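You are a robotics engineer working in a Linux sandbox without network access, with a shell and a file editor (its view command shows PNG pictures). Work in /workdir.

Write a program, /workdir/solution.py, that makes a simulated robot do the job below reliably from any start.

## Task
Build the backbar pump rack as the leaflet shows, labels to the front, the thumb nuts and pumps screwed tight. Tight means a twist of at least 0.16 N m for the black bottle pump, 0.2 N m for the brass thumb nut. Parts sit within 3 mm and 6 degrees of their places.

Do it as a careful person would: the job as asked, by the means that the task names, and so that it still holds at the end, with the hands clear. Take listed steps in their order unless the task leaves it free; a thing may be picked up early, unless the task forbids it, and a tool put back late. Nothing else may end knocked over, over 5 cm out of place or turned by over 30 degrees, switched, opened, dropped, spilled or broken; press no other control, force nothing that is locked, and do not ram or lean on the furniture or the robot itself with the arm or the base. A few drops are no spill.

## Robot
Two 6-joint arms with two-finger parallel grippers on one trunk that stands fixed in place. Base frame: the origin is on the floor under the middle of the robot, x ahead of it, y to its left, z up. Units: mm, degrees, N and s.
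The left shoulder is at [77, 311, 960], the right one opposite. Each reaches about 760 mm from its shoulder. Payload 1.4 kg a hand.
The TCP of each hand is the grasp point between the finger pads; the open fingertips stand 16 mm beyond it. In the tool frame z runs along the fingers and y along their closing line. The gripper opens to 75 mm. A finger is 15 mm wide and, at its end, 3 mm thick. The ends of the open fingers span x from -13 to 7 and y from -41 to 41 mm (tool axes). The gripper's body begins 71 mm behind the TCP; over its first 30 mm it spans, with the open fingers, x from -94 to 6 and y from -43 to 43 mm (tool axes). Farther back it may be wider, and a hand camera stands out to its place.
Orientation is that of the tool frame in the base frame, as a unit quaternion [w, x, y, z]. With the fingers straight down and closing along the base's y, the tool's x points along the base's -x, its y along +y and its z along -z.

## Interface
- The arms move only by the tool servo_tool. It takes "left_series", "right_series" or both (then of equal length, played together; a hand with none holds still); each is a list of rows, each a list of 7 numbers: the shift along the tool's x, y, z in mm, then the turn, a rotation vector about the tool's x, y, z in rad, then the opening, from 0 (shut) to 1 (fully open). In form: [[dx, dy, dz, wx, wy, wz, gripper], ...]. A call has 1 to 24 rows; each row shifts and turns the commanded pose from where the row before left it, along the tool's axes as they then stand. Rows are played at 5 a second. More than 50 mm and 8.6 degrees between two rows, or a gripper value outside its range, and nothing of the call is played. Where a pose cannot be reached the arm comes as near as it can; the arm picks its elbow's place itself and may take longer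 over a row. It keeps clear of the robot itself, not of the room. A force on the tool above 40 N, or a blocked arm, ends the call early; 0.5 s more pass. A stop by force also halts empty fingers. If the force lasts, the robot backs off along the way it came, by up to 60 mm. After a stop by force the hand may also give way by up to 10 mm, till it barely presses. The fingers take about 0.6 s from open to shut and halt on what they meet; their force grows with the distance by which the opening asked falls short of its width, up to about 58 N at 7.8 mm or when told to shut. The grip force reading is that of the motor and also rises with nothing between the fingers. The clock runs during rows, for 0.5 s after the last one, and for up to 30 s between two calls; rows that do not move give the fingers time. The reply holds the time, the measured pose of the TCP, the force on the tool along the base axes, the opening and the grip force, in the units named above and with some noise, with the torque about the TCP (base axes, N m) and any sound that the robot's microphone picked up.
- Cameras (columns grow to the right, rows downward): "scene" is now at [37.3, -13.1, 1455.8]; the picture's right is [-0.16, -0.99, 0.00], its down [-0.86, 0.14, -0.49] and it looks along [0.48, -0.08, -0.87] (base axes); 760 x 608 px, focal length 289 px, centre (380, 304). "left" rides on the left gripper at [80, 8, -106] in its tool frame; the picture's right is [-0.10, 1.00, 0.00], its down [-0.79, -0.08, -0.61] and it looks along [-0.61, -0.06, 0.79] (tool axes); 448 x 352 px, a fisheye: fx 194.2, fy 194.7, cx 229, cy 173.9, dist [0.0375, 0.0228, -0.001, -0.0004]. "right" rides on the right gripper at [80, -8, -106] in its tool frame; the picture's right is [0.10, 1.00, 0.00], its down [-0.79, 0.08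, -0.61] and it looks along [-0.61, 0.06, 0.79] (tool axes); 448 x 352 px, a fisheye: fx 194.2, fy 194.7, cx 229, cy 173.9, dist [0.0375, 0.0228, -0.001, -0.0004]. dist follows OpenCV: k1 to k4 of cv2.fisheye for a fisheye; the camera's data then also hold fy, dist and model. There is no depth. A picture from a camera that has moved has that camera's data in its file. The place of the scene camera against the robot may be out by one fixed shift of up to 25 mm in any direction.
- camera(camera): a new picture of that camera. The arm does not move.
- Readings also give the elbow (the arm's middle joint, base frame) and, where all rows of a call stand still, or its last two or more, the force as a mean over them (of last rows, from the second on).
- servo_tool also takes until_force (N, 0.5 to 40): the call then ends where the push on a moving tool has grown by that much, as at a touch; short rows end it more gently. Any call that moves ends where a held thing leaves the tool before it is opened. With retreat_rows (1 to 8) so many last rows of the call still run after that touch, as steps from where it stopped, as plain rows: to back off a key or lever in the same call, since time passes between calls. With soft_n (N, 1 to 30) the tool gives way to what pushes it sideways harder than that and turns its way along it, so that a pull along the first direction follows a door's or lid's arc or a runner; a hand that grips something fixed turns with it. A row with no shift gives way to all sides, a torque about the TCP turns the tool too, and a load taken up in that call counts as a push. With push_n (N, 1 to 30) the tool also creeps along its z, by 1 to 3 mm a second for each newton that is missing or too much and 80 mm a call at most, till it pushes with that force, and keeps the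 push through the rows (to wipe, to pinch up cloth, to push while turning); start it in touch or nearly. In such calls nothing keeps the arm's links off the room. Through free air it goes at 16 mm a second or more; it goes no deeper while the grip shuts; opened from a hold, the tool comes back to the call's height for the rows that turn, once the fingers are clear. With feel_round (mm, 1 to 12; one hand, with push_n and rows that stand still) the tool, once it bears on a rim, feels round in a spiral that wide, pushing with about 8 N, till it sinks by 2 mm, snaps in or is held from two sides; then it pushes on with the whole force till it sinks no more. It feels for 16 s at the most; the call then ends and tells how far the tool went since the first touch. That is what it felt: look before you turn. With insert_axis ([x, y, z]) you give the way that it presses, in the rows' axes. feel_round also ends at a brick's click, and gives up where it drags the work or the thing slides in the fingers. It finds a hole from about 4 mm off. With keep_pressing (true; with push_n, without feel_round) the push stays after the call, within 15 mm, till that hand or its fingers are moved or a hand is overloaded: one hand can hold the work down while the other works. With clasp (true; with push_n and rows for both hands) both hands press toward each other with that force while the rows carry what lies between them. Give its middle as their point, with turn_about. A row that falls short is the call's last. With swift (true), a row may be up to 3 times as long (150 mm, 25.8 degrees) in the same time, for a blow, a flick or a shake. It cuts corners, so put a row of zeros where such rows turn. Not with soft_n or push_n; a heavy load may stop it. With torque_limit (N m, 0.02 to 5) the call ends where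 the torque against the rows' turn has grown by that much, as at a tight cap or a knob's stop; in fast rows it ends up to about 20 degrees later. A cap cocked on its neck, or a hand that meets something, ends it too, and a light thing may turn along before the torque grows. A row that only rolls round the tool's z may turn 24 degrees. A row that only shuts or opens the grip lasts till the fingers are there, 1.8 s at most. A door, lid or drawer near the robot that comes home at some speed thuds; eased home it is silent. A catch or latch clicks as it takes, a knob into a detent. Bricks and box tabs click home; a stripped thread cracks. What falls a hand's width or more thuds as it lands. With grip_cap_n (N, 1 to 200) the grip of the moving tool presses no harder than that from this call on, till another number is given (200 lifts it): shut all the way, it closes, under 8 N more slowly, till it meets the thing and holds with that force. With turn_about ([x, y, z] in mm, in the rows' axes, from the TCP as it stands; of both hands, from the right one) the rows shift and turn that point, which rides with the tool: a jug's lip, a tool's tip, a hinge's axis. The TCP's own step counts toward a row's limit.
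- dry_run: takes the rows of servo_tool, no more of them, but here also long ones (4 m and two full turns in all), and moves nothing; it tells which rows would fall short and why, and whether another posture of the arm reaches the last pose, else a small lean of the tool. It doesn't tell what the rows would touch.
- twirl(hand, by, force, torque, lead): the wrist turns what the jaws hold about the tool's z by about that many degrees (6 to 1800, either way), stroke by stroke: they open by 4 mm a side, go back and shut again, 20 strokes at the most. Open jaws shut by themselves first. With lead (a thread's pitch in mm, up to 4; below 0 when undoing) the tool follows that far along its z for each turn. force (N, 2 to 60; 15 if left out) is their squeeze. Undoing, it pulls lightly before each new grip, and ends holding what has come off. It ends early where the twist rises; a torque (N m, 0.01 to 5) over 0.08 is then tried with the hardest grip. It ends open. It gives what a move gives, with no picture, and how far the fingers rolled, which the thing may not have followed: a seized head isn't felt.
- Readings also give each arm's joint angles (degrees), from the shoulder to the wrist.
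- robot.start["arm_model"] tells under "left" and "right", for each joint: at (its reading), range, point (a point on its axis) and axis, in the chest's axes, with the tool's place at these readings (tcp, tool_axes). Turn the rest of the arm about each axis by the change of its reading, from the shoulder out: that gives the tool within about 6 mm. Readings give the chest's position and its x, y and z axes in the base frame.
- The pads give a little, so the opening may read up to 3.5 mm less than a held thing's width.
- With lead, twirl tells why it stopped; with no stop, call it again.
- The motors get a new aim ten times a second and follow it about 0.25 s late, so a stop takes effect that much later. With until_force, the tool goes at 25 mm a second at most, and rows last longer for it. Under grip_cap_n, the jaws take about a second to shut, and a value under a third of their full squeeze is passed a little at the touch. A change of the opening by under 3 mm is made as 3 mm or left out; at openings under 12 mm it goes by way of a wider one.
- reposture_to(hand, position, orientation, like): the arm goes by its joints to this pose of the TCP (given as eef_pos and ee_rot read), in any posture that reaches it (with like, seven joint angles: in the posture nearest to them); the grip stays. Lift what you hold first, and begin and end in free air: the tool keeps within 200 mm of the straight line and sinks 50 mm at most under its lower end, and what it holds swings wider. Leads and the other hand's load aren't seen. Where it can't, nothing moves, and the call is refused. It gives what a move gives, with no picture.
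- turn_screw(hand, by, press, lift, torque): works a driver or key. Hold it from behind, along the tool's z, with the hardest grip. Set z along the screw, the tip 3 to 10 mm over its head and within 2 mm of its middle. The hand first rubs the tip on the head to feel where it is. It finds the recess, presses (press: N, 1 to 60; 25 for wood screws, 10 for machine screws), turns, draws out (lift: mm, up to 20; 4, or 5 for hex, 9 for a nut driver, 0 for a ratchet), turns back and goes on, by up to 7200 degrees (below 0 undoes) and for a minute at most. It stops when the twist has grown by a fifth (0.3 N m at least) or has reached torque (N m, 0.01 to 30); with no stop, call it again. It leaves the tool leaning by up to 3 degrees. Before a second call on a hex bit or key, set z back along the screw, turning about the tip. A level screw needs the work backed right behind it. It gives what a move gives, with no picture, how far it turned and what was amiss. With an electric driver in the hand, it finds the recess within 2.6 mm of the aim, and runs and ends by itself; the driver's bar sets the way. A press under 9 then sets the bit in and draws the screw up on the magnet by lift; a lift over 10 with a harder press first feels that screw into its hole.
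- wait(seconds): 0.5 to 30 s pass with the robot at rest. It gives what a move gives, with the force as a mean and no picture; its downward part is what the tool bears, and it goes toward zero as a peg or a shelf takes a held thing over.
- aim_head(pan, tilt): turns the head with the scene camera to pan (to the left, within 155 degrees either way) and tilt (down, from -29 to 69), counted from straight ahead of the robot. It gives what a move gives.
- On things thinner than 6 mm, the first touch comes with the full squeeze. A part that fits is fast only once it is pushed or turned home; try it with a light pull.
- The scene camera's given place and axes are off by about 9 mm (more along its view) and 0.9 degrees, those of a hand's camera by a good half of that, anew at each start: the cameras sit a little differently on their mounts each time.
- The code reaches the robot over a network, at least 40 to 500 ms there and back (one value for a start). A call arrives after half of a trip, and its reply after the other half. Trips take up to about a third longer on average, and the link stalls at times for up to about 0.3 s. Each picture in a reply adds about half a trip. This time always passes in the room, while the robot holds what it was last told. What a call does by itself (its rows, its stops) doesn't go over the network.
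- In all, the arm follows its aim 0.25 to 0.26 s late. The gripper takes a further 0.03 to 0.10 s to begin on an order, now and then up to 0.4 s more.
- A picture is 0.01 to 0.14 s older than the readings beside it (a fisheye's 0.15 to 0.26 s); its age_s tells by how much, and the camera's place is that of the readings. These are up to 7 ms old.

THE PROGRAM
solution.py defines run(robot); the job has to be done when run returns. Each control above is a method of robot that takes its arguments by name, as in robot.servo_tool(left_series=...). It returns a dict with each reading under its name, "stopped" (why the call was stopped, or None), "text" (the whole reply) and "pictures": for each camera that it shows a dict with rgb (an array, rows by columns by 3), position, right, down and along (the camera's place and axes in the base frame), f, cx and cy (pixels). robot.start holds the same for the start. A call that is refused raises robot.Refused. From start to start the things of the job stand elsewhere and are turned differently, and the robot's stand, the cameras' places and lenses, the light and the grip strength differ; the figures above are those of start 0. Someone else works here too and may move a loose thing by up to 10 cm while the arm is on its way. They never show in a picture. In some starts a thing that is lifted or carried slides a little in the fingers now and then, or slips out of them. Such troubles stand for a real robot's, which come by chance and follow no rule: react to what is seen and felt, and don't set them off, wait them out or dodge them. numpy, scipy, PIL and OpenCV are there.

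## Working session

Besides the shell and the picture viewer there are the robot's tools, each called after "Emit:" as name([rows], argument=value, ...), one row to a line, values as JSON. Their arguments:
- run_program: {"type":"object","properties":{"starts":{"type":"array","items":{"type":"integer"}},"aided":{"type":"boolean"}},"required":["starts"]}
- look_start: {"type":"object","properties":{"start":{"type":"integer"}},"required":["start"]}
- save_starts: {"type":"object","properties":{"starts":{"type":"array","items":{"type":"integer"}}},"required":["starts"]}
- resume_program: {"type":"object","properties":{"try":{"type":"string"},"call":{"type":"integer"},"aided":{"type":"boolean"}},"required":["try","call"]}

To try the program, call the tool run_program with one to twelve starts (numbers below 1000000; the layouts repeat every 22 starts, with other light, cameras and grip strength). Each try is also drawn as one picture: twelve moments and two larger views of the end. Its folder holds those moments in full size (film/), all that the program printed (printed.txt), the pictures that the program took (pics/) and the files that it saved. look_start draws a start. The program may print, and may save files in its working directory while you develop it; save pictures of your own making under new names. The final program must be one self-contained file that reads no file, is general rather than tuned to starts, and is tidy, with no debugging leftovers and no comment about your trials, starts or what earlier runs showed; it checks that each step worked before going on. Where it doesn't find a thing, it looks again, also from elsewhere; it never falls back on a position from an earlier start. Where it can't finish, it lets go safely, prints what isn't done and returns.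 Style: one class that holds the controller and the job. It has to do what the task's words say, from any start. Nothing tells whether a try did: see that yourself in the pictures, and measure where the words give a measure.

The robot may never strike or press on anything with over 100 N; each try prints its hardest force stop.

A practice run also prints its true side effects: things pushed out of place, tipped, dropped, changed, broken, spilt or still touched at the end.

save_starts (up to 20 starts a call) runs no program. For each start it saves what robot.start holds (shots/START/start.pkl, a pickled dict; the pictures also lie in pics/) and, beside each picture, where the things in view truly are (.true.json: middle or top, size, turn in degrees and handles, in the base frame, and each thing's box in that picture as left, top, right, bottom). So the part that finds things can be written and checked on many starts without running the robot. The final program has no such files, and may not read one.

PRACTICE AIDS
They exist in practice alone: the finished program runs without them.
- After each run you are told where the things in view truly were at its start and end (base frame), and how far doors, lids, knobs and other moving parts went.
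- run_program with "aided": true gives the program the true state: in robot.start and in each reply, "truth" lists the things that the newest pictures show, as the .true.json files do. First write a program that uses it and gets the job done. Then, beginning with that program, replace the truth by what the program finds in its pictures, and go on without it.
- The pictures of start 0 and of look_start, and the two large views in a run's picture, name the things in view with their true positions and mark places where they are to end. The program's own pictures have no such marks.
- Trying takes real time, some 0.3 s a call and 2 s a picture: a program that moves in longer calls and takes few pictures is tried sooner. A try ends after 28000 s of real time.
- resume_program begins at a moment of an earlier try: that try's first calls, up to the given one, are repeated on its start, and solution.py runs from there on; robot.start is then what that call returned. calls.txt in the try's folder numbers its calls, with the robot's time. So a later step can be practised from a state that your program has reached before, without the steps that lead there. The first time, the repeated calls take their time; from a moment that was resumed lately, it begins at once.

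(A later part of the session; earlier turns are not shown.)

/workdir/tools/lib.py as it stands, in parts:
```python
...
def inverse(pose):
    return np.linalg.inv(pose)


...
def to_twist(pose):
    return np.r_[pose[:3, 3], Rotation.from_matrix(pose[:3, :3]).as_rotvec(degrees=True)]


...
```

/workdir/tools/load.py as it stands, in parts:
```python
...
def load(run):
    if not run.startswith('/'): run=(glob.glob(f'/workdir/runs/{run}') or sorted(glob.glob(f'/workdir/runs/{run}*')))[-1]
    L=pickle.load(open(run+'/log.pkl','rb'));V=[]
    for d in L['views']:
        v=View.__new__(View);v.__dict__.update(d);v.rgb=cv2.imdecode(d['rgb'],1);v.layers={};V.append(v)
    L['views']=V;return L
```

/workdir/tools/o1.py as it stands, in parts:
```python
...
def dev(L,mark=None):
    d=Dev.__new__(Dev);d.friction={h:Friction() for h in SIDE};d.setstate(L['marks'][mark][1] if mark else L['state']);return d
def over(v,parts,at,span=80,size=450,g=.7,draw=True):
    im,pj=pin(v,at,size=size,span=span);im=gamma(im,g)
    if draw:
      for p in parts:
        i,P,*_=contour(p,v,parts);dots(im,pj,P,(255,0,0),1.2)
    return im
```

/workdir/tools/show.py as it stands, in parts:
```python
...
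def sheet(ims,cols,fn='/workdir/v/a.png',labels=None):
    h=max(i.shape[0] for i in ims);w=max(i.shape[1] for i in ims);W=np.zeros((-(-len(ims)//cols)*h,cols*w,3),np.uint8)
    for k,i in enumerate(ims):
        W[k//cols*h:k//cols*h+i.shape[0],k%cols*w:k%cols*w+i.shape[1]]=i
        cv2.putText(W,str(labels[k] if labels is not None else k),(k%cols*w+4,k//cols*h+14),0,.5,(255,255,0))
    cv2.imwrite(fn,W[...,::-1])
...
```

```bash
cd /workdir; cat src/70_handling.py tools/devmix.py tools/ex13.py tools/o1.py tools/load.py tools/show.py tools/p1.py
```

```text
    # -------------------------------------------------------------- taking and putting

    def plan(self, name, goals, hands=SIDE, start=None):
        """The best hand, grip and goal by which a part gets from where it is to one of the goals."""
        part, how = self.parts[name], HANDLING[kind_of(name)]
        start = part.pose if start is None else start
        options = []
        for hand, goal in itertools.product(hands, goals):
            take, put = start @ how.grips, goal @ shift(z=how.depth if how.torque else 0) @ how.grips
            last = goal @ flat_pose(0, 0, how.depth - 3, -35) @ how.grips if how.torque else put
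            poses = np.stack([take, take @ shift(z=-STANDOFF), shift(z=how.lift) @ take, last, last @ shift(z=-30),
                              shift(z=how.depth + how.tail + 12) @ goal @ how.grips, put], 1)
            joints, spare = self.reach(hand, poses)
            ease = np.minimum(spare.min(1), 30) / 4 - how.penalties - lean_of(goal) / 3 - np.abs(joints[..., 4] - 90).max(1) ** 3 / 1e5
            options += [(ease[i], hand, goal, i, poses[i], joints[i]) for i in np.flatnonzero(spare.min(1) > 2)]
        best, top = None, -np.inf
        others = self.others(name)
        for ease, hand, goal, i, poses, joints in sorted(options, key=lambda o: -o[0]):
            if ease + 10 <= top:
                break
            opening = round(how.widths[i] + how.play)
            gripper, held = Part("gripper", gripper_shape(opening, 2), np.eye(4)), Part(name, part.shape, inverse(how.grips[i]))
            room = min(10, *clearance([gripper], shift(z=7) @ poses, others), *(self.arm_gap(hand, q, others) for q in joints[[0, 3]]))
            if room < 1 or ease + room <= top:
                continue
            if clearance([gripper], poses[[0, 1, 3, 4]], others).min() > 0.5 and self.can_close(held, how.widths[i]):
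                best, top = (hand, how.grips[i], how.widths[i], goal), ease + room
                self.report = (round(top, 1), round(room, 1), self.reach(hand, poses)[1].min().round())
        if best is None:
            raise Trouble(f"no grip takes the {name} to its place")
        return best

    @staticmethod
    def can_close(held, width):
        return clearance([Part("gripper", gripper_shape(round(width + 4)), np.eye(4))], [np.eye(4)], [held], floor=False)[0] > 0.5

    def use(self, hand):
        """Parks the other hand, out of this one's way."""
        for other in SIDE:
            if other != hand and np.abs(self.joints(other) - PARKED).max() > 6:
                self.park(other)

    def refit(self, hand, name, spread=(2, 2, 1, 0, 0, 2)):
        """Looks at a part from where the hand is; tells whether it is still about where it was."""
        part, view = self.parts[name], self.look(hand)
        trial = Part(name, part.shape, part.pose)
        (share,), (count,), doubt = fit([([trial], trial.pose, spread)], [trial], [view], self.blockers(name))
        self.say("refit", name, share, count, to_twist(inverse(part.pose) @ trial.pose), doubt[:3])
        if share > 0.3 and count > 8:
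            part.pose = trial.pose
        return share > 0.3 and count > 8

    def close(self, hand, width, force):
        self.set_opening(hand, 0, grip_cap_n=force)
        self.say("closed", self.gap(hand), self.reply[f"{hand}_finger_force"])
        return width - 4.5 < self.gap(hand) < width + 3

    def take(self, name, hand, grip, width):
        """Picks a part up by a grip."""
        part, how = self.parts[name], HANDLING[kind_of(name)]
        self.say("plan", name, hand, self.report, yaw_of(part.pose @ grip @ turn(2, 180)), 180 - lean_of(grip))
        self.use(hand)
        self.opening[hand] = width + how.play
        self.travel(hand, part.pose @ grip @ shift(z=-STANDOFF))
        drift = np.zeros(3)
        for distance in (20, 0):
            if not self.refit(hand, name):
                raise Trouble(f"the {name} is not where it was")
            self.glide(hand, shift(*drift) @ part.pose @ grip @ shift(z=-distance), 4)
            miss = (self.tool(hand) - part.pose @ grip @ shift(z=-distance))[:3, 3]
            drift -= 0.6 * miss
            self.say("neared", miss)
        if np.linalg.norm(miss) > 2.5:
            way = part.pose @ grip @ shift(z=-np.r_[8, 16, 16, 12, 8, 4, 0])
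            self.follow(hand, shift(*drift) @ way)
            self.say("again", (self.tool(hand) - part.pose @ grip)[:3, 3])
        seat = inverse(self.tool(hand)) @ part.pose
        if not self.close(hand, width, how.force):
            raise Trouble(f"the fingers missed the {name}")
        self.held[hand] = Part(name, part.shape, shift(y=-apply(seat @ grip, PAD)[1]) @ seat)
        del self.parts[name]
        self.glide(hand, shift(z=how.lift) @ self.tool(hand), 8)
        self.check_grip(hand, self.look(hand))

    def check_grip(self, hand, view, spread=(1.5, 0.3, 1.5, 0.7, 2.5, 1)):
        """Sees how the held part sits in the fingers."""
        held, tool = self.held[hand], view.pose @ inverse(view.mount)
        trial = Part(held.name, held.shape, tool @ held.pose)
        (share,), (count,), doubt = fit([([trial], tool, spread)], [trial], [view], self.blockers())
        self.say("in hand", held.name, share, count, to_twist(inverse(tool) @ trial.pose @ inverse(held.pose)), doubt, self.gap(hand))
        if share < 0.3:
            raise Trouble(f"the {held.name} is not in the fingers as it was")
        held.pose = inverse(tool) @ trial.pose

    def locate(self, hand, view, site):
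        """Corrects where the hand is by the parts at its place of work."""
        held, before = self.held[hand], view.pose
        carried = [Part(held.name, held.shape, self.tool(hand) @ held.pose)] if held else []
        parts = [self.parts[name] for name in site]
        share, count, doubt = fit([([view], shift(*before[:3, 3]), (1.2, 1.2, 1.2, 0.25, 0.25, 0.25))], parts, [view], self.blockers(*site) + carried)
        self.say("located", share, count, (view.pose @ inverse(before) @ self.tool(hand) - self.tool(hand))[:3, 3], doubt)
        self.base[hand] = view.pose @ inverse(before) @ self.base[hand]

    def carried(self, hand):
        return self.tool(hand) @ self.held[hand].pose

    def move_part(self, hand, pose, step=3, **options):
        self.glide(hand, pose @ inverse(self.held[hand].pose), step, **options)

    def sight(self, hand, site):
        view = self.look(hand)
        self.check_grip(hand, view)
        self.locate(hand, view, site)

    def enter(self, hand, goal, site):
        """Feels for the mouth of its place with the held part, touch by touch, till the part goes in."""
        held = self.held[hand]
        how, drift = HANDLING[kind_of(held.name)], np.zeros(3)
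        mouth = shift(z=how.depth) @ goal

        def descend(spot):
            heights, turns = np.arange(14.0, -1, -2), np.zeros(8)
            if how.torque:
                heights, turns = np.r_[12, 9.5, 7, 4.5, 2.5, 1, 0.3, 0, 0], -4.0 * np.arange(9)
            poses = shift(*spot + drift) @ shift(z=heights) @ mouth @ turn(2, turns)
            self.approach(hand, poses @ inverse(held.pose), held.pose[:3, 3])
            return (self.carried(hand) - mouth)[:3, 3]

        for rehearsal in range(4):
            self.sight(hand, site)
            spot = (7 if rehearsal == 0 else 4) * Z
            miss = descend(spot) - spot
            self.say("rehearsed", miss)
            drift -= miss * (1 if np.linalg.norm(miss) > 3 else 0.6)
            if np.linalg.norm(miss) < 0.5 + how.slack * rehearsal:
                break
        spots = grid(*[np.arange(-4.5, 4.6, 0.3)] * 2)
        odds = (1 + np.sum(spots ** 2, 1) / 5) ** -2.0
        self.mark(f"{held.name} rehearsed", hand=hand, goal=goal)
        for touch in range(30):
            if touch % 4 == 0:
                self.sight(hand, site)
            spot = np.r_[spots[np.argmax(ndimage.gaussian_filter(odds.reshape(31, 31), 3))], -3.5 if how.torque else -4.5]
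            at = descend(spot)
            self.say("touched", spot, at, self.truly(held.name))
            if self.is_caught(hand) if how.torque else at[2] < -1.5 and self.lower(hand, goal, drift):
                return
            odds *= 1 - 0.75 * np.exp(-np.sum((spots - at[:2]) ** 2, 1) / (2 * how.slack ** 2))
            drift[:2] -= 0.35 * (at - spot)[:2]
        raise Trouble(f"the {held.name} doesn't go in")

    def is_caught(self, hand):
        """Tries by a light pull whether the held part's thread has taken."""
        before = self.tool(hand)
        self.glide(hand, shift(z=7) @ before, 3.5, free=False)
        self.say("pulled", self.tool(hand)[2, 3] - before[2, 3], self.reply[f"{hand}_ft_force"])
        return self.tool(hand)[2, 3] - before[2, 3] < 2.5

    def lower(self, hand, goal, drift):
        """Lowers the held part from the mouth of its place; tells whether it gets to its seat."""
        for _ in range(6):
            now = self.carried(hand)
            height = max(now[2, 3] - goal[2, 3] - 7, -2.5)
            self.move_part(hand, shift(*(now - goal)[:2, 3] / 2, height) @ goal, 2, free=False)
            left = (self.carried(hand) - goal)[2, 3]
            self.say("lowered", height, to_twist(inverse(goal) @ self.carried(hand)), self.trailing(hand))
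            if left < 1.2 or left > now[2, 3] - goal[2, 3] - 1.5:
                break
        return left < 2.8

    def let_go(self, hand, opening):
        held = self.held[hand]
        self.parts[held.name], self.held[hand] = Part(held.name, held.shape, self.carried(hand)), None
        self.set_opening(hand, opening)

    def withdraw(self, hand):
        self.glide(hand, shift(z=4) @ self.tool(hand) @ shift(z=-32), 8)

    def put(self, name, goals, site):
        how = HANDLING[kind_of(name)]
        hand, grip, width, goal = self.plan(name, goals)
        self.take(name, hand, grip, width)
        self.travel(hand, shift(z=how.depth + (how.tail + 10 if how.tail else 20)) @ goal @ inverse(self.held[hand].pose))
        if how.tail:
            self.sight(hand, site)
            for height in (how.tail + 6, how.tail - 20, 20):
                self.move_part(hand, shift(z=how.depth + height) @ goal, 6)
        self.enter(hand, goal, site)
        self.let_go(hand, width + how.play)
        self.withdraw(hand)
        self.parts[name].pose = flat_pose(*goals[0][:2, 3], self.parts[name].pose[2, 3], yaw_of(self.parts[name].pose))
        self.refit(hand, name, (1.5, 1.5, 2, 1, 1, 1.5))

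    # -------------------------------------------------------------- screwing

    def free_opening(self, name):
        """The opening at which the fingers pass all round a part."""
        return round(2 * np.linalg.norm(self.parts[name].shape.skin[:, :2], axis=1).max() + 10)

    def sweep(self, name, seat, hands=SIDE):
        """The hand and the grips, from first to last, of the widest clockwise stroke round a seat."""
        how, others = HANDLING[kind_of(name)], self.others(name)
        gripper = Part("gripper", gripper_shape(self.free_opening(name), 3), np.eye(4))
        best = (0, None, None)
        for hand, row in itertools.product(hands, range(2, len(TILTS))):
            poses = seat @ how.grips[row::len(TILTS)][::-1]
            joints, spare = self.reach(hand, np.stack([poses, shift(z=15) @ poses], 1))
            good = (spare.min(1) > 6) & (np.abs(joints[:, 0, 4] - 90) < 68)
            if good.sum() > best[0]:
                good[good] = clearance([gripper], shift(z=3) @ poses[good], others) > 2.5
                good[good] = [self.arm_gap(hand, q, others) > 3 for q in joints[good, 0]]
                runs = ndimage.label(good)[0]
                run = runs == np.argmax(np.bincount(runs, good))
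                if good.any() and min(run.sum(), 19) > best[0]:
                    best = (min(run.sum(), 19), hand, inverse(seat) @ poses[run][max(run.sum() - 19, 0) // 2:][:19])
        if best[0] < 4:
            raise Trouble(f"no room to turn the {name}")
        return best[1:]

    def screw(self, name, seat):
        """Turns a part that has taken its thread, stroke by stroke, till it is tight."""
        part, how = self.parts[name], HANDLING[kind_of(name)]
        hand, grips = self.sweep(name, seat)
        self.use(hand)
        self.opening[hand] = self.free_opening(name)
        for stroke in range(40):
            poses = shift(*seat[:2, 3], max(seat[2, 3], part.pose[2, 3] - 2)) @ grips
            first = next(i for i, pose in enumerate(poses)
                         if i == len(poses) - 2 or self.can_close(Part(name, part.shape, inverse(pose) @ part.pose), how.widths[0]))
            if stroke == 0:
                self.travel(hand, poses[first] @ shift(z=-32))
                self.glide(hand, poses[first], 5)
            else:
                self.follow(hand, poses[first:][::-1])
            self.refit(hand, name, (1, 1, 1, 0, 0, 4))
            before = self.tool(hand)
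            self.say("stroke", stroke, len(poses) - first, (before - poses[first])[:3, 3], part.pose[2, 3] - seat[2, 3], yaw_of(part.pose), self.tru(name))
            self.mark(f"{name} stroke {stroke}", hand=hand, grips=grips, seat=seat)
            self.close(hand, how.widths[0], how.force)
            try:
                self.follow(hand, poses[first + 1:], free=False, torque_limit=how.torque)
            except Trouble:
                self.say(self.reply["text"])
                return hand, poses
            self.say("turned", (self.tool(hand) - poses[-1])[:3, 3], self.trailing(hand), self.reply[f"{hand}_wrist_torque"], self.gap(hand))
            part.pose = part.pose @ turn(2, yaw_of(self.tool(hand) @ inverse(before)))
            self.set_opening(hand, self.free_opening(name))

    def mark(self, name, **values):
        pass

    def truly(self, name):
        pass


import pickle, time, traceback, os, glob
np.set_printoptions(precision=2, suppress=True, linewidth=170)
class Spy:
    """dev only: records every call"""
    def __init__(s, robot):
        s.r=robot; s.start=robot.start; s.Refused=robot.Refused; s.n=0; s.calls=[]; s.truth=robot.start.get('truth'); s.t=0
    def __getattr__(s, name):
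        def f(**kw):
            r=getattr(s.r,name)(**kw); s.n+=1
            if r.get('truth'): s.truth=r['truth']
            s.t=r.get('time_s',s.t)
            s.calls.append((s.n,name,kw,{k:v for k,v in r.items() if k not in('pictures','text','truth')}))
            extra=[l[:200] for l in r['text'].split('\n') if name!='camera' and l.strip() and not l.startswith(('time_s','left_','right_','chest','head pan')) and 'joints allow' not in l]
            if r.get('stopped') or extra: log('   [call',s.n,'stopped:',r.get('stopped'),extra,']')
            return r
        return f
LOG=[None]
def log(*a):
    if LOG[0] is None: LOG[0]=open('log.txt','w')
    print(*[x.round(2) if isinstance(x,np.ndarray) else round(float(x),2) if isinstance(x,(float,np.floating)) else x for x in a],file=LOG[0],flush=True)
def slim(v):
    return {k:(cv2.imencode('.png',x)[1] if k=='rgb' else copy.deepcopy(x)) for k,x in v.__dict__.items()}
def fat(d):
    v=View.__new__(View);v.__dict__.update(d);v.rgb=cv2.imdecode(d['rgb'],1);return v
class Dev(RackBuilder):
    def __init__(s, robot):
        s.views=[]; s.marks={}; spy=Spy(robot)
        if 'left' not in (spy.start.get('pictures') or {}) or 'right' not in spy.start['pictures']:
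            old=pickle.load(open('/workdir/shots/0/start.pkl','rb'));spy.start={**old,**spy.start,'pictures':old['pictures']}
        super().__init__(spy)
    def look(s, *a, **k):
        v=super().look(*a, **k); s.note(v); return v
    def note(s,v):
        v.call=s.robot.n; v.truth=s.robot.truth; s.views.append(v)
    def say(s,*w): log('%d %.0f'%(s.robot.n,s.robot.t),*w)
    def mark(s,name,**k):
        s.marks[name]=(s.robot.n,s.getstate(),k);log('MARK',name,'call',s.robot.n)
    def restore(s,run,name):
        L=pickle.load(open(f'/workdir/runs/{run}/log.pkl','rb'));n,S,k=L['marks'][name];s.setstate(S);s.robot.n=n;return k
    def true(s,name):
        return [t for t in s.robot.truth if name in t['name']]
    def truly(s,name):
        h=next((h for h in SIDE if s.held[h]),None)
        if not (s.robot.truth and s.PEEK and h): return ''
        s.look(h);return s.tru(name)
    PEEK=False
    def tru(s,name):
        key={'nut':'thumb nut','pump':'bottle pump','keeper':'keeper'}.get(name.split()[0],name.split()[0]);kind=name.split()[-1]
        T=[t for t in s.true(key) if kind.isdigit() or kind in t['name']];h=next((h for h in SIDE if s.held[h]),None)
        at=apply(inverse(s.base[h or 'left']),(s.carried(h) if h else s.parts[name].pose)[:3,3])
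        T=sorted(T,key=lambda t:np.linalg.norm(t['centre']-at))[:1]
        return [(t['centre'],t['yaw'],t['tilt']) for t in T]
    def save(s):
        pickle.dump(dict(views=[slim(v) for v in s.views],calls=s.robot.calls,state=s.getstate(),marks=s.marks),open('log.pkl','wb'))
    def getstate(s):
        st={k:x for k,x in s.__dict__.items() if k not in('robot','reply','views','marks','parts','held')}
        st['friction']={h:f.__dict__ for h,f in s.friction.items()}
        enc=lambda p:p and {**p.__dict__,'shape':next(k for k,x in SHAPES.items() if x is p.shape)}
        return copy.deepcopy((st,{k:enc(p) for k,p in s.parts.items()},{k:enc(p) for k,p in s.held.items()},{k:x for k,x in s.reply.items() if k not in('pictures','text')}))
    def setstate(s,S):
        def dec(d):
            if not d: return None
            p=Part.__new__(Part);p.__dict__.update(d);p.shape=SHAPES[d['shape']];return p
        fr=s.friction;s.__dict__.update(S[0]);[fr[h].__dict__.update(f) for h,f in S[0].get('friction',{}).items()];s.friction=fr;s.parts={k:dec(d) for k,d in S[1].items() if k!='table'};s.held={k:dec(d) for k,d in S[2].items()};s.reply=S[3]
def run(robot):
    d=Dev(robot)
    try: job(d)
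    finally: d.save(); log('cpu',time.process_time(),'robot',d.robot.t,'calls',d.robot.n)
def job(d):
    d.restore('013_start1','keeper');d.PEEK=True
    for h in SIDE: d.friction[h].forget(.3)
    d.park('left');d.park('right')
    for h in SIDE: d.resync(h)
    for name,seat,site in (('nut 1',shift(POCKET_X,-POST_Y,POST_TOP+PLATE),['rack']),('pump 1',shift(POCKET_X,0,COLLAR_SEAT),['rack'])):
        d.put(name,list(seat@turn(2,np.arange(0,360,30))),site);d.mark(name+' on',seat=seat)
        hand,poses=d.screw(name,seat);d.look(hand);log('tight',d.tru(name),d.trailing(hand));d.mark(name+' tight',hand=hand,poses=poses,seat=seat)
        d.set_opening(hand,d.free_opening(name));log(d.trailing(hand));d.withdraw(hand);d.resync(hand);d.look(hand);log(d.tru(name))
from show import *
exec(open('devmix.py').read())
def dev(L,mark=None):
    d=Dev.__new__(Dev);d.friction={h:Friction() for h in SIDE};d.setstate(L['marks'][mark][1] if mark else L['state']);return d
def over(v,parts,at,span=80,size=450,g=.7,draw=True):
    im,pj=pin(v,at,size=size,span=span);im=gamma(im,g)
    if draw:
      for p in parts:
        i,P,*_=contour(p,v,parts);dots(im,pj,P,(255,0,0),1.2)
    return im
import pickle,glob,sys
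from lib import *
np.set_printoptions(precision=2,suppress=True,linewidth=170)
def load(run):
    if not run.startswith('/'): run=(glob.glob(f'/workdir/runs/{run}') or sorted(glob.glob(f'/workdir/runs/{run}*')))[-1]
    L=pickle.load(open(run+'/log.pkl','rb'));V=[]
    for d in L['views']:
        v=View.__new__(View);v.__dict__.update(d);v.rgb=cv2.imdecode(d['rgb'],1);v.layers={};V.append(v)
    L['views']=V;return L
from load import *
def pin(v,at,up=(0,0,1),size=600,span=200,aspect=1.):
    """virtual pinhole view aimed at a world point; returns image and projector"""
    z=unit(np.array(at,float)-v.pose[:3,3]);x=unit(np.cross(z,up));y=np.cross(z,x);R=np.c_[x,y,z]
    f=size/span*np.linalg.norm(np.array(at)-v.pose[:3,3]);W=int(size*aspect)
    r,c=np.indices((size,W));d=np.dstack([(c-W/2)/f,(r-size/2)/f,np.ones((size,W))])@R.T
    uv=v.project(d+v.pose[:3,3]).astype(np.float32)
    im=cv2.remap(v.rgb,uv[...,0],uv[...,1],cv2.INTER_CUBIC)
    def pj(P):
        L=(np.asarray(P,float)-v.pose[:3,3])@R;return L[...,:2]/np.maximum(L[...,2:],1)*f+[W/2,size/2]
    return im,pj
def lines(im,pj,Ls,col=(255,0,0),t=1):
    for L in Ls: cv2.polylines(im,[(pj(L)*16).round().astype(np.int32)],False,col,t,cv2.LINE_AA,4)
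def dots(im,pj,P,col=(255,0,0),r=1):
    for p in pj(P): cv2.circle(im,tuple((p*16).round().astype(int).tolist()),int(16*r),col,-1,cv2.LINE_AA,4)
def boxl(lo,hi,T=np.eye(4)):
    C=np.array(list(itertools.product(*zip(lo,hi))),float)
    return [apply(T,C[[i,j]]) for i in range(8) for j in range(i) if bin(i^j).count('1')==1]
def circ(c,r,T=np.eye(4)):
    a=np.linspace(0,2*np.pi,40);return [apply(T,np.array(c)+r*np.c_[np.cos(a),np.sin(a),0*a])]
def sheet(ims,cols,fn='/workdir/v/a.png',labels=None):
    h=max(i.shape[0] for i in ims);w=max(i.shape[1] for i in ims);W=np.zeros((-(-len(ims)//cols)*h,cols*w,3),np.uint8)
    for k,i in enumerate(ims):
        W[k//cols*h:k//cols*h+i.shape[0],k%cols*w:k%cols*w+i.shape[1]]=i
        cv2.putText(W,str(labels[k] if labels is not None else k),(k%cols*w+4,k//cols*h+14),0,.5,(255,255,0))
    cv2.imwrite(fn,W[...,::-1])
def gamma(im,g=.55): return (255*(im/255.)**g).astype(np.uint8)
def ortho(V,F,ar,br,scale=4,axes=(0,1,2),level=0,mind=.35,maxd=330,top=8):
    """plane of frame F: picture's up = axes[0], left = axes[1]"""
    a=np.arange(ar[1],ar[0],-1/scale);b=np.arange(br[1],br[0],-1/scale)
    P=np.zeros((len(a),len(b),3));P[...,axes[0]]=a[:,None];P[...,axes[1]]=b[None];P[...,axes[2]]=level
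    P=apply(F,P.reshape(-1,3)).reshape(P.shape);S=[];Q=[]
    for v in V:
        d=v.pose[:3,3]-P;dist=np.linalg.norm(d,axis=-1);c=np.abs(d@F[:3,axes[2]])/dist
        uv=v.project(P).astype(np.float32);ok=v.inside(uv)&(c>mind)&(dist<maxd)&(uv[...,1]<140+np.abs(np.abs(uv[...,0]-228)-50)*.6)
        if ok.mean()<.05: continue
        S.append(cv2.remap(v.rgb,uv[...,0],uv[...,1],cv2.INTER_CUBIC));Q.append(np.where(ok,(c/dist)**3*1e6,0))
    S=np.array(S,np.float32);Q=np.array(Q,np.float32)
    im=((S*Q[...,None]).sum(0)/(Q.sum(0)[...,None]+1e-9)).clip(0,255).astype(np.uint8)
    for k in range(int(np.ceil(ar[0]/10))*10,int(ar[1]),10):
        r=int((ar[1]-k)*scale);im[r,::6]=(255,0,0);cv2.putText(im,str(k),(0,r+3),0,.33,(255,0,255))
    for k in range(int(np.ceil(br[0]/10))*10,int(br[1]),10):
        c=int((br[1]-k)*scale);im[::6,c]=(255,0,0);cv2.putText(im,str(k),(c-10,im.shape[0]-3),0,.3,(255,0,255))
    return im
from s5 import *
from lay import things
def layout(s):
    T=things(s);P=sorted([t for t in T if 'bottle pump' in t['name']],key=lambda t:t['centre'][0])
    F=flat_pose(*P[1]['centre'][:2],740,P[0]['yaw']+90)@shift(15.5+5.6,-283.5)
    d=RackBuilder.__new__(RackBuilder);d.base={h:inverse(F) for h in SIDE};d.zeros={h:np.zeros(6) for h in SIDE};d.held=dict.fromkeys(SIDE)
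    d.parts={'rack':Part('rack',SHAPES['rack'],np.eye(4)),'leaflet':Part('leaflet',SHAPES['leaflet'],shift(135)),'stand':Part('stand',SHAPES['stand'],shift(-12.5,283.5))}
    cnt={}
    for t in T:
        p=inverse(F)@flat_pose(*t['centre'][:2],740,t['yaw']+90);n=t['name'];w=n.split()
        if 'backbar' in n: k,z=w[0]+' bottle',0
        elif 'name tag' in n: k,z=w[0]+' tag',5
        elif 'keeper' in n: k,z='keeper',14
        elif 'pump' in n and 'bottle' in n: k,z='pump',103;p=p@shift(5.6)
        elif w[-1] in('pan','grate','nut','holder'): k,z=w[-1],0
        else: continue
        name=k
        if k in('pump','nut'): cnt[k]=cnt.get(k,0)+1;name=f'{k} {cnt[k]}'
        d.parts[name]=Part(name,SHAPES[k],p@shift(z=z))
    d.parts['rest']=Part('rest',SHAPES['rest'],d.parts['keeper'].pose@shift(z=-14))
    return d,F
def steps():
    two=lambda *p:[shift(*p),shift(*p)@turn(2,180)]
    ys=(72,0,-72)
    return ([(f'{c} bottle',two(42,y,BASE_TOP)) for c,y in zip(COLOURS,ys)]+[('keeper',two(42,0,POST_TOP))]
      +[(f'nut {k+1}',list(shift(42,y,POST_TOP+PLATE)@turn(2,np.arange(0,360,30)))) for k,y in enumerate((123,-123))]
      +[(f'pump {k+1}',list(shift(42,y,115)@turn(2,np.arange(0,360,30)))) for k,y in enumerate(ys)]
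      +[('pan',two(PAN_X,0,BASE_TOP)),('grate',two(PAN_X,0,BASE_TOP+2))]+[(f'{c} tag',[shift(SLOT_X,y,BASE_TOP)]) for c,y in zip(COLOURS,ys)])
if __name__=='__main__':
  for s in map(int,sys.argv[1:]):
    d,F=layout(s);out=[];t=time.time()
    for name,goals in steps():
        if name not in d.parts: out.append('?');continue
        try:
            h,g,w,goal=d.plan(name,goals);P=goal@g
            out.append('%s%d/%d(%d,%d)'%(h[0],round(np.degrees(np.arctan2(P[1,2],P[0,2]))),round(180-lean_of(P)),d.report[1],d.report[2])+('y%d'%P[1,3] if name in('keeper','pan') else '')+('w%d'%w if name in ('pan','green tag') else ''))
        except Trouble: out.append('--'+name);goal=goals[0]
        d.parts[name].pose=goal
    print(s,int(F[0,3]),' '.join(out),round(time.time()-t),flush=True)
```

```bash
cd /workdir; ls runs v | head -100; cut -c1-220 runs/022*/log.txt | head -70
```

```text
runs:
002_start1
004_start13
005_start1
005_start13
005_start8
006_start1
006_start13
007_start13
008_start13
009_start13
010_start7
011_start0
011_start18
011_start5
012_start0
012_start1
013_start0
013_start1
013_start18
014_start18
015_start18
016_start1
017_start1
018_start1
019_start1
020_start1
021_start1
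022_start1

v:
011_start0.pkl
011_start18.pkl
011_start5.pkl
D.pkl
P.pkl
a.png
all.pkl
d_bottle.png
d_grate.png
d_keeper.png
d_nut.png
d_pan.png
d_pump.png
d_rack.png
d_tag.png
m0.png
m1.png
views010.pkl
views1.pkl
views13.pkl
147 250 plan nut 1 right (np.float64(15.7), np.float64(8.8), np.float64(30.0)) -52.49 40.0
150 258 refit nut 1 0.67 37.04 [ 1.28  2.02  0.07 -0.   -0.    0.  ] [0.87 1.02 0.64]
151 260 neared [-3.01 -2.39 -2.62]
152 260 refit nut 1 0.53 29.19 [ 0.37 -0.07  0.53 -0.   -0.   -0.  ] [0.97 1.04 0.54]
153 262 neared [4.19 3.16 1.62]
154 264 again [-1.81  0.7  -1.29]
155 266 closed 25.0 16.1
157 268 in hand nut 1 0.57 26.3 [-0.86  0.09 -0.99 -0.11 -0.67  0.02] [0.73 0.23 1.12 0.65 1.26 0.94] 25.0
159 272 in hand nut 1 0.55 25.33 [-0.01  0.04 -0.07  0.   -0.33 -0.07] [0.74 0.24 1.13 0.66 1.23 0.94] 25.0
159 272 located [0.57] [120.09] [-0.39  0.47  0.67] [0.69 0.49 0.66 0.12 0.19 0.13]
160 275 rehearsed [ 0.05  1.03 -0.89]
161 275 in hand nut 1 0.7 32.4 [ 0.28  0.02 -0.23  0.    0.21 -0.03] [0.71 0.23 1.09 0.65 1.09 0.93] 25.0
161 275 located [0.71] [78.14] [-0.07 -0.6   0.04] [0.59 0.61 0.56 0.15 0.2  0.18]
162 279 rehearsed [ 0.3   1.28 -0.34]
MARK nut 1 rehearsed call 162
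163 279 in hand nut 1 0.63 29.14 [ 0.22 -0.01 -0.29 -0.    0.09  0.02] [0.73 0.24 1.11 0.66 1.09 0.93] 25.0
163 279 located [0.69] [76.64] [-0.57  0.08  1.05] [0.58 0.61 0.59 0.15 0.2  0.18]
165 283 touched [-0.  -0.  -3.5] [ 4.34 -0.63  2.78] [([525.0, -161.0, 869.0], -71.0, 1)]
166 284 pulled 1.9 [1.8, 1.0, -1.1]
169 287 refit nut 1 0.19 11.79 [-0.75 -0.44 -0.62  0.02 -0.02 -0.  ] [1.   1.1  0.68]
MARK nut 1 on call 169
173 297 refit nut 1 0.09 5.68 [ 0.25  0.16  0.36 -0.    0.   -0.02] [0.64 0.75 0.64]
173 297 stroke 0 19 [0.87 0.28 2.19] 13.93 27.64 [([529.0, -157.0, 862.0], -77.0, 37)]
MARK nut 1 stroke 0 call 173
   [call 174 stopped: stopped in row 1 (right hand): the held thing left the tool; the commanded pose is now the measured one ['stopped in row 1 (right hand): the held thing left the tool; the commanded pose is now the m
cpu 2.11 robot 299.4 calls 174
```

View /workdir/start0/pics/000_scene.png

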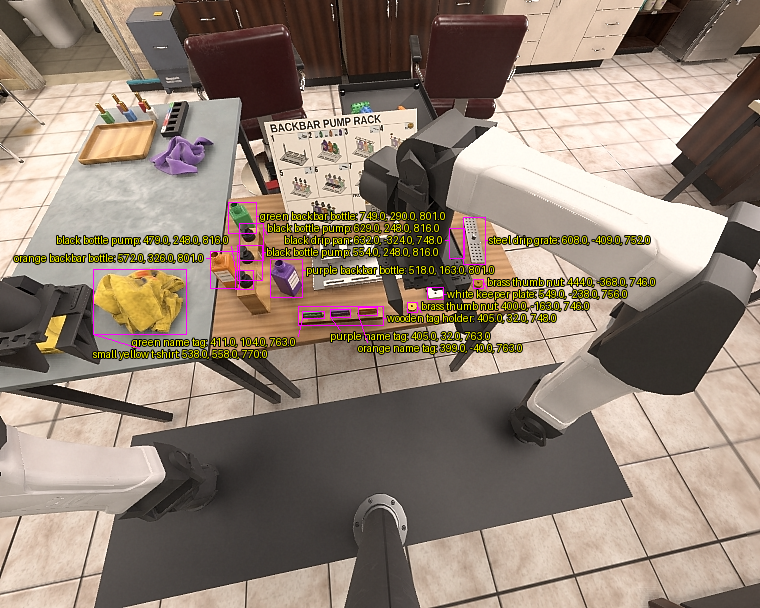

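```bash
cd /workdir; cat tools/ex12.py; cut -c1-200 runs/021*/log.txt | head -60; cat tools/ex11.py; cut -c1-160 runs/016*/log.txt | head -40
```

```text
def job(d):
    k=d.restore('016_start1','nut hover');hand,goal=k['hand'],k['goal'];held=d.held[hand];pt=held.pose[:3,3]
    rng=np.random.default_rng(0)
    for P in (shift(-20,-30,60)@goal@inverse(held.pose),shift(-60,-40,130)@pointing(25,45)):
      d.glide(hand,P,8);q0=d.read_joints(hand);P0=forward(hand,q0)
      dq=q0-solve_arm(hand,shift(z=12)@P0)[0];s=np.sign(dq);log('posture',q0,dq)
      for m,n,p in ((1,2,1),(1,4,1),(1,8,1),(2,4,1),(2,8,1),(2,6,2)):
        D=np.maximum(np.abs(dq)*m,m*np.array([.4,.8,1,1,.8,.8]));E=[];TR=[]
        for i in range(7):
            G=shift(*rng.uniform(-2,2,2),rng.uniform(-3,3))@P0;q=solve_arm(hand,G)[0]
            rows=[q-s*(D+FRICTION)]*3+[q-s*D*(1-k/n)**p+s*FRICTION for k in range(1,n+1)]
            d.play(hand,forward(hand,np.array(rows)));E.append(apply(d.read_pose(hand),pt)-apply(G,pt));TR.append(d.trailing(hand))
        log(m,n,p,'mean',np.mean(E,0),'sd',np.std(E,0,ddof=1),'trail',np.mean(TR,0),np.std(TR,0,ddof=1))
158 air [ -1.26  -1.88   9.73  -0.32   0.43 -12.85] [ 0.08 -1.05  0.44 -0.86  0.13  0.32] [1.4, 0.9, -0.2] [0.02, 0.06, 0.06] 
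160 air [ -1.33  -3.39  12.17  -0.2    0.87 -12.6 ] [ 0.41 -1.25  0.45 -1.12  0.7   0.58] [0.2, -1.2, -1.5] [0.04, -0.04, 0.09] 
163 down -0.5 -2 [ -0.8   -1.15   7.17   0.19   0.74 -12.48] [ 0.37 -1.13  0.32 -0.81  1.01  0.42] [3.4, 0.1, -1.4] [0.04, -0.12, 0.14] [(array([ 517., -158.,  125.]), -111.0, 0)]
164 up [ -0.86  -1.07   7.73   0.16   0.83 -12.47] [ 0.15 -1.18 -1.31  1.56  0.28  0.28] [1.3, 1.0, -7.1] [0.13, -0.15, 0.09] 
MARK in call 164
166 turned [ -0.76  -0.74   6.57   0.3    0.17 -32.23] [ 0.34 -0.04 -0.21  0.19  0.82  0.34] [-0.2, -1.2, -0.7] [0.04, 0.06, 0.07] [(array([ 517., -158.,  125.]), -131.0, 0)]
168 turned [ -0.66  -0.41   6.67   0.41   0.11 -51.82] [ 0.38  0.95 -0.92  0.72  1.1   0.73] [-4.0, -2.5, -1.1] [0.05, -0.11, 0.03] [(array([ 517., -158.,  125.]), -151.0, 0)]
170 turned [ -0.39   0.37   6.39   0.33   0.01 -72.36] [ 0.11  0.76 -0.68  0.54  0.45  0.23] [-5.9, -3.9, 0.1] [0.04, 0.03, 0.1] [(array([ 517., -158.,  125.]), -171.0, 0)]
MARK stroke call 170
171 push [8. 0. 0. 0. 0. 0.] [ -0.51   0.74   6.43   0.48  -0.28 -72.74] [ 0.61  0.65  0.67 -0.35  0.35  0.45] [2.1, -1.3, 3.1] [0.05, 0.2, 0.14] 
172 push [0. 8. 0. 0. 0. 0.] [ -0.46   0.58   6.19  -1.11   0.19 -73.07] [ 0.43  0.9  -0.71 -0.95 -0.16  0.09] [-5.3, -4.9, 1.0] [0.21, -0.18, 0.05] 
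173 push [0. 0. 8. 0. 0. 0.] [  0.59  -2.7    5.93  -1.41   0.09 -72.96] [-0.38  0.68  1.16 -3.08 -0.7  -0.47] [-3.3, 1.5, 5.6] [0.04, -0.05, -0.05] 
174 push [0. 0. 0. 4. 0. 0.] [ -0.48   0.02   6.57  -2.26   0.12 -75.38] [ 0.26  0.72 -0.5   0.3   0.86 -0.27] [-5.1, -3.2, -0.1] [0.26, -0.13, 0.06] 
175 push [0. 0. 0. 0. 4. 0.] [  0.14  -1.91   6.06  -1.64   2.55 -73.  ] [-0.36  0.07  0.04 -0.02 -1.94  0.04] [-5.1, -1.3, 1.1] [-0.02, -0.14, -0.11] 
176 push [0. 0. 0. 0. 0. 4.] [  0.43  -0.77   6.09   1.34   0.34 -74.75] [ 0.05 -0.16  0.95 -1.19 -0.15  1.23] [0.7, -0.3, 2.6] [-0.14, 0.09, 0.09] 
177 push [-8. -0. -0. -0. -0. -0.] [  0.76  -2.85   6.19  -0.2    0.58 -73.2 ] [-0.1   0.25 -0.83 -0.17  0.13 -0.98] [-6.3, -3.9, -2.8] [0.07, -0.26, -0.1] 
178 push [-0. -8. -0. -0. -0. -0.] [  0.89  -2.89   6.4    0.48   0.03 -72.69] [-0.07 -0.52  1.43 -0.49  0.27 -0.34] [3.1, 3.5, 2.8] [-0.1, 0.09, -0.04] 
179 push [-0. -0. -8. -0. -0. -0.] [ -0.46   0.45   6.69   0.7    0.05 -72.87] [ 0.69 -0.3  -0.44  1.59  0.65  0.17] [0.4, -2.8, -4.4] [0.01, 0.0, 0.09] 
180 push [-0. -0. -0. -4. -0. -0.] [  0.91  -1.64   6.36   1.17  -0.71 -70.56] [-0.38 -0.38  1.2  -1.61 -1.88  0.04] [3.7, 2.6, 2.2] [-0.07, 0.03, -0.09] 
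181 push [-0. -0. -0. -0. -4. -0.] [  0.33  -0.04   6.19   0.44  -2.97 -72.78] [ 0.36  0.13  0.86 -1.61  1.17 -0.35] [1.0, -1.2, 0.0] [0.17, 0.1, 0.07] 
182 push [-0. -0. -0. -0. -0. -4.] [ -0.22  -1.48   6.15  -2.45  -0.83 -71.2 ] [-0.03  0.34 -0.16 -0.24 -0.7  -1.55] [-4.8, -2.9, -1.5] [0.13, -0.25, -0.12] 
184 end [  0.56  -2.52   6.29  -1.36  -0.67 -72.43] [-0.01 -0.03  0.49 -0.61 -0.78  0.82] [1.2, 1.7, 1.6] [-0.09, 0.08, 0.03] [(array([ 517., -158.,  125.]), -172.0, 0)]
cpu 0.59 robot 300.6 calls 184
def tr(d,n): return [(np.round(apply(shift(z=-740),t['centre']),1),t['yaw'],t['tilt']) for t in d.true(n)][:1]
def job(d):
    k=d.restore('016_start1','nut hover');hand,goal=k['hand'],k['goal'];held=d.held[hand];H=inverse(held.pose)
    def rep(*w,look=True):
        if look: d.look(hand)
        m=to_twist(inverse(seat)@d.carried(hand))
        log(d.robot.n,*w,m,d.trailing(hand),d.reply[hand+'_ft_force'],d.reply[hand+'_wrist_torque'],tr(d,'nut') if look else '');return m
    seat=shift(*goal[:3,3]);a0=yaw_of(goal)-10;fix=np.zeros(3)
    def path(x,y,z): return seat@flat_pose(x+fix[0],y+fix[1],fix[2]+z+np.array([8,6,4,2,.5,0,0,0,0,0]),a0-4*np.arange(1,11))@H
    def up(): d.glide(hand,seat@flat_pose(0,-2,24,a0)@H,6,free=False)
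    for i in range(2):
        up();d.follow(hand,path(-.5,-2,14),free=False);m=rep('air',look=False);fix+=(1,.6)[i]*(np.array([-.5,-2,14])-m[:3])
    for dx,dy in ((-.5,-2),(-1.5,-2),(-1,-1),(-1,-3),(0,-1),(0,-3),(-2,-1),(-2,-3),(-1,0)):
        up();d.follow(hand,path(dx,dy,7),free=False);m=rep('down',dx,dy);fix[:2]+=.4*(np.array([dx,dy])-m[:2])
        d.glide(hand,shift(z=7)@d.tool(hand),3,free=False);m=rep('up',look=False)
        if m[2]<11.5: break
    d.mark('in',hand=hand,goal=goal)
    if m[2]>11.5: return
    now=d.carried(hand);a=yaw_of(now)
    for k in range(3):
        d.follow(hand,flat_pose(*now[:2,3],now[2,3]-2,a-20*k-np.arange(4,21,4))@H,free=False);rep('turned')
    d.mark('stroke',hand=hand,goal=goal)
    A=d.aim[hand]
    for t in np.r_[np.eye(6),-np.eye(6)]*[8,8,8,4,4,4]:
        d.play(hand,[A@from_twist(t/2),A@from_twist(t)]);rep('push',t,look=False)
    d.play(hand,[A]);rep('end')
sweep right 19 82.5 25.0
142 0 plan nut 1 right (np.float64(15.4), np.float64(8.7), np.float64(34.0)) 45.01 45.0
145 249 refit nut 1 0.3 12.72 [ 0.34 -1.46 -0.42  0.   -0.   -0.  ] [1.14 1.19 0.62]
147 251 refit nut 1 0.5 22.07 [ 0.5  -0.2   0.29  0.   -0.   -0.  ] [1.21 1.24 0.43]
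148 252 before settle [-3.32  2.03 -1.49]
149 254   nudge [ 0.   -0.32  0.   -0.7   0.1   0.23] [ 0.14 -0.48  0.05 -1.28  0.33  0.63] [ 0.3   0.55  0.21 -1.28  0.58  0.68]
149 254 after settle [ 1.19 -0.56  0.22]
150 256 closed 24.2 16.2
151 257 lifted [ 3.09 -1.45 26.8 ] [ 0.07 -0.44 -0.74  0.44  0.23  0.09]
152 257 in hand nut 1 0.41 18.13 [ 0.44 -0.47  0.37  0.03 -0.18 -0.  ] [0.81 0.52 1.25 0.68 1.15 0.94] 24.2
MARK nut taken call 152
right [{'name': 'brass thumb nut', 'centre': [305.0, -327.0, 773.0], 'size': [26.0, 25.0, 13.0], 'yaw': -100.0, 'tilt': 0, 'foot_top_z': [766.0, 779.0]}, {'name
154 263 in hand nut 1 0.31 13.72 [-0.05 -0.29  0.05  0.05 -0.21 -0.07] [0.8  0.5  1.23 0.68 1.49 0.95] 24.2
154 263 located [0.74] [227.81] [ 0.4  -1.49  0.26] [0.43 0.49 0.47 0.11 0.12 0.1 ]
154 263 seen [ 0.36 -0.8  12.1  -0.19 -0.07  0.08]
155 265 glided [-0.34 -0.36 -0.99 -0.13  0.03  0.08] [ 0.2   0.66  0.37 -0.83 -0.29  0.46]
155 265 settled True [-0.34 -0.36 -0.99 -0.13  0.03  0.08] [ 0.2   0.66  0.37 -0.83 -0.29  0.46]
156 265 in hand nut 1 0.35 14.96 [-0.01 -0.16  0.01  0.02 -0.07 -0.02] [0.82 0.51 1.24 0.68 1.16 0.96] 24.2
156 265 located [0.76] [222.82] [-0.01 -0.08 -0.29] [0.43 0.48 0.63 0.12 0.13 0.1 ]
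156 265 seen [-0.27 -0.51 -1.28 -0.08 -0.01  0.09]
MARK nut hover call 156
[(array([ 517., -157.,  130.]), -62.0), (array([ 356., -314.,    6.]), -72.0)]
z 10 [ 1.   -0.5  10.09 -0.09 -0.33  0.12] [ 0.21  0.65  0.42 -0.62 -0.16  0.46] [(array([ 518., -156.,  128.]), -62.0), (array([ 356., -314.,    6.]), -72.0)]
z 7 [ 1.05 -0.7   9.66 -0.13 -0.32  0.04] [ 0.21  0.84  0.71 -0.93  0.37  0.36] [(array([ 518., -156.,  128.]), -62.0), (array([ 356., -314.,    6.]), -72.0)]
z 4 [ 0.95 -0.71  9.5  -0.13 -0.32  0.06] [ 0.25  1.01  1.09 -1.56  0.41  0.41] [(array([ 518., -156.,  128.]), -62.0), (array([ 356., -314.,    6.]), -72.0)]
MARK nut down call 162
turned [  4.5   -0.92  10.03   0.13  -1.24 -19.86] [ 0.22 -0.47  0.37  0.44  0.8   0.08] [-0.01, 0.07, 0.07] [(array([ 522., -155.,  129.]), -82.0), (array([ 35
turned [  4.32  -2.8    9.59   0.09  -1.13 -39.47] [ 0.43 -0.84  0.69  0.21  0.86  0.67] [0.05, 0.04, 0.06] [(array([ 523., -156.,  129.]), -102.0), (array([ 35
turned [  4.66  -4.04   9.9    0.46  -1.28 -59.39] [ 0.62 -0.78  0.59  0.54  0.85  0.47] [-0.05, 0.13, 0.05] [(array([ 524., -157.,  129.]), -121.0), (array([ 3
turned [  0.64  -1.17   9.65   0.33  -0.32 -79.16] [ 0.44  0.93 -0.79  0.73  0.76  0.54] [-0.02, 0.02, 0.05] [(array([ 519., -158.,  128.]), -141.0), (array([ 3
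MARK stroke call 170
   [call 171 stopped: None ['heard: thud'] ]
[(array([ 548., -195.,   12.]), -60.0), (array([ 356., -314.,    6.]), -72.0)]
cpu 2.79 robot 280.2 calls 173
```

```bash
cd /workdir/tools; cat > o2.py <<'E'
from o1 import *
L=load('022');d=dev(L,'nut 1 rehearsed');V=L['views']
print([(i,v.call) for i,v in enumerate(V)])
for n,p in d.parts.items(): print(n,to_twist(p.pose))
print(to_twist(inverse(d.base['right'])))
for t in V[4].truth: print(t['name'],t['centre'],t['yaw'],t['tilt'])
P=[p for n,p in d.parts.items() if n in('rack','keeper') or 'bottle' in n]
ims=[]
for v in (V[3],V[4]):
    ims.append(over(v,P,(42,-90,70),span=220,size=700))
sheet(ims,2)
E
rm -f ../v/a.png; python3 o2.py
```

```text
[(0, 150), (1, 152), (2, 157), (3, 159), (4, 161), (5, 163), (6, 165), (7, 169), (8, 173)]
rack [-0. -0.  0. -0. -0. -0.]
leaflet [144.31  33.61   1.32  -0.     0.     2.28]
pump 1 [-15.53 283.22 102.87  -0.     0.    -0.47]
pump 2 [ 59.53 283.22 102.93  -0.     0.     0.32]
pump 3 [-90.42 282.95 102.8   -0.     0.    -0.43]
stand [-12.24 283.02  -0.07  -0.     0.    -0.04]
rest [ -53.51 -180.19   -0.16    0.      0.     87.68]
pan [  91.81 -278.39   -0.57    0.     -0.    -88.05]
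grate [  31.91 -385.02    0.08   -0.     -0.     82.98]
purple tag [-123.24   58.15    4.68    0.      0.     -6.79]
orange tag [-131.76  -13.35    4.68    0.      0.     -6.79]
green tag [-114.72  129.64    4.68    0.      0.     -6.79]
holder [-123.2    58.16   -0.45    0.      0.     -6.79]
nut 2 [-119.49 -278.86   -0.14    0.      0.      0.01]
purple bottle [42.61 72.57  8.6  -0.76  0.38  0.03]
orange bottle [  42.26   -1.4     8.12    1.39    0.23 -179.5 ]
green bottle [ 42.26 -71.79   8.97  -0.47  -0.56  -0.04]
keeper [  41.81   -0.02  108.31    0.05    0.29 -179.94]
[470.16 -37.47 733.36   0.03   1.26   0.24]
purple backbar bottle [517.0, 37.0, 809.0] -89.0 0
purple name tag [352.0, 23.0, 763.0] -97.0 0
orange backbar bottle [517.0, -35.0, 809.0] -91.0 0
orange name tag [343.0, -48.0, 763.0] -97.0 0
green backbar bottle [517.0, -107.0, 809.0] 90.0 0
green name tag [360.0, 95.0, 763.0] -97.0 0
white keeper plate [517.0, -34.0, 850.0] 90.0 0
black drip pan [566.0, -313.0, 748.0] 2.0 0
steel drip grate [507.0, -420.0, 752.0] -7.0 0
black bottle pump [379.0, 248.0, 816.0] -90.0 0
black bottle pump [454.0, 248.0, 816.0] -90.0 0
black bottle pump [529.0, 248.0, 816.0] -90.0 0
brass thumb nut [520.0, -159.0, 873.0] -71.0 1
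brass thumb nut [356.0, -314.0, 746.0] -72.0 0
wooden plate rest [421.0, -215.0, 747.0] -92.0 0
steel pump rack [474.0, -35.0, 801.0] -90.0 0
```

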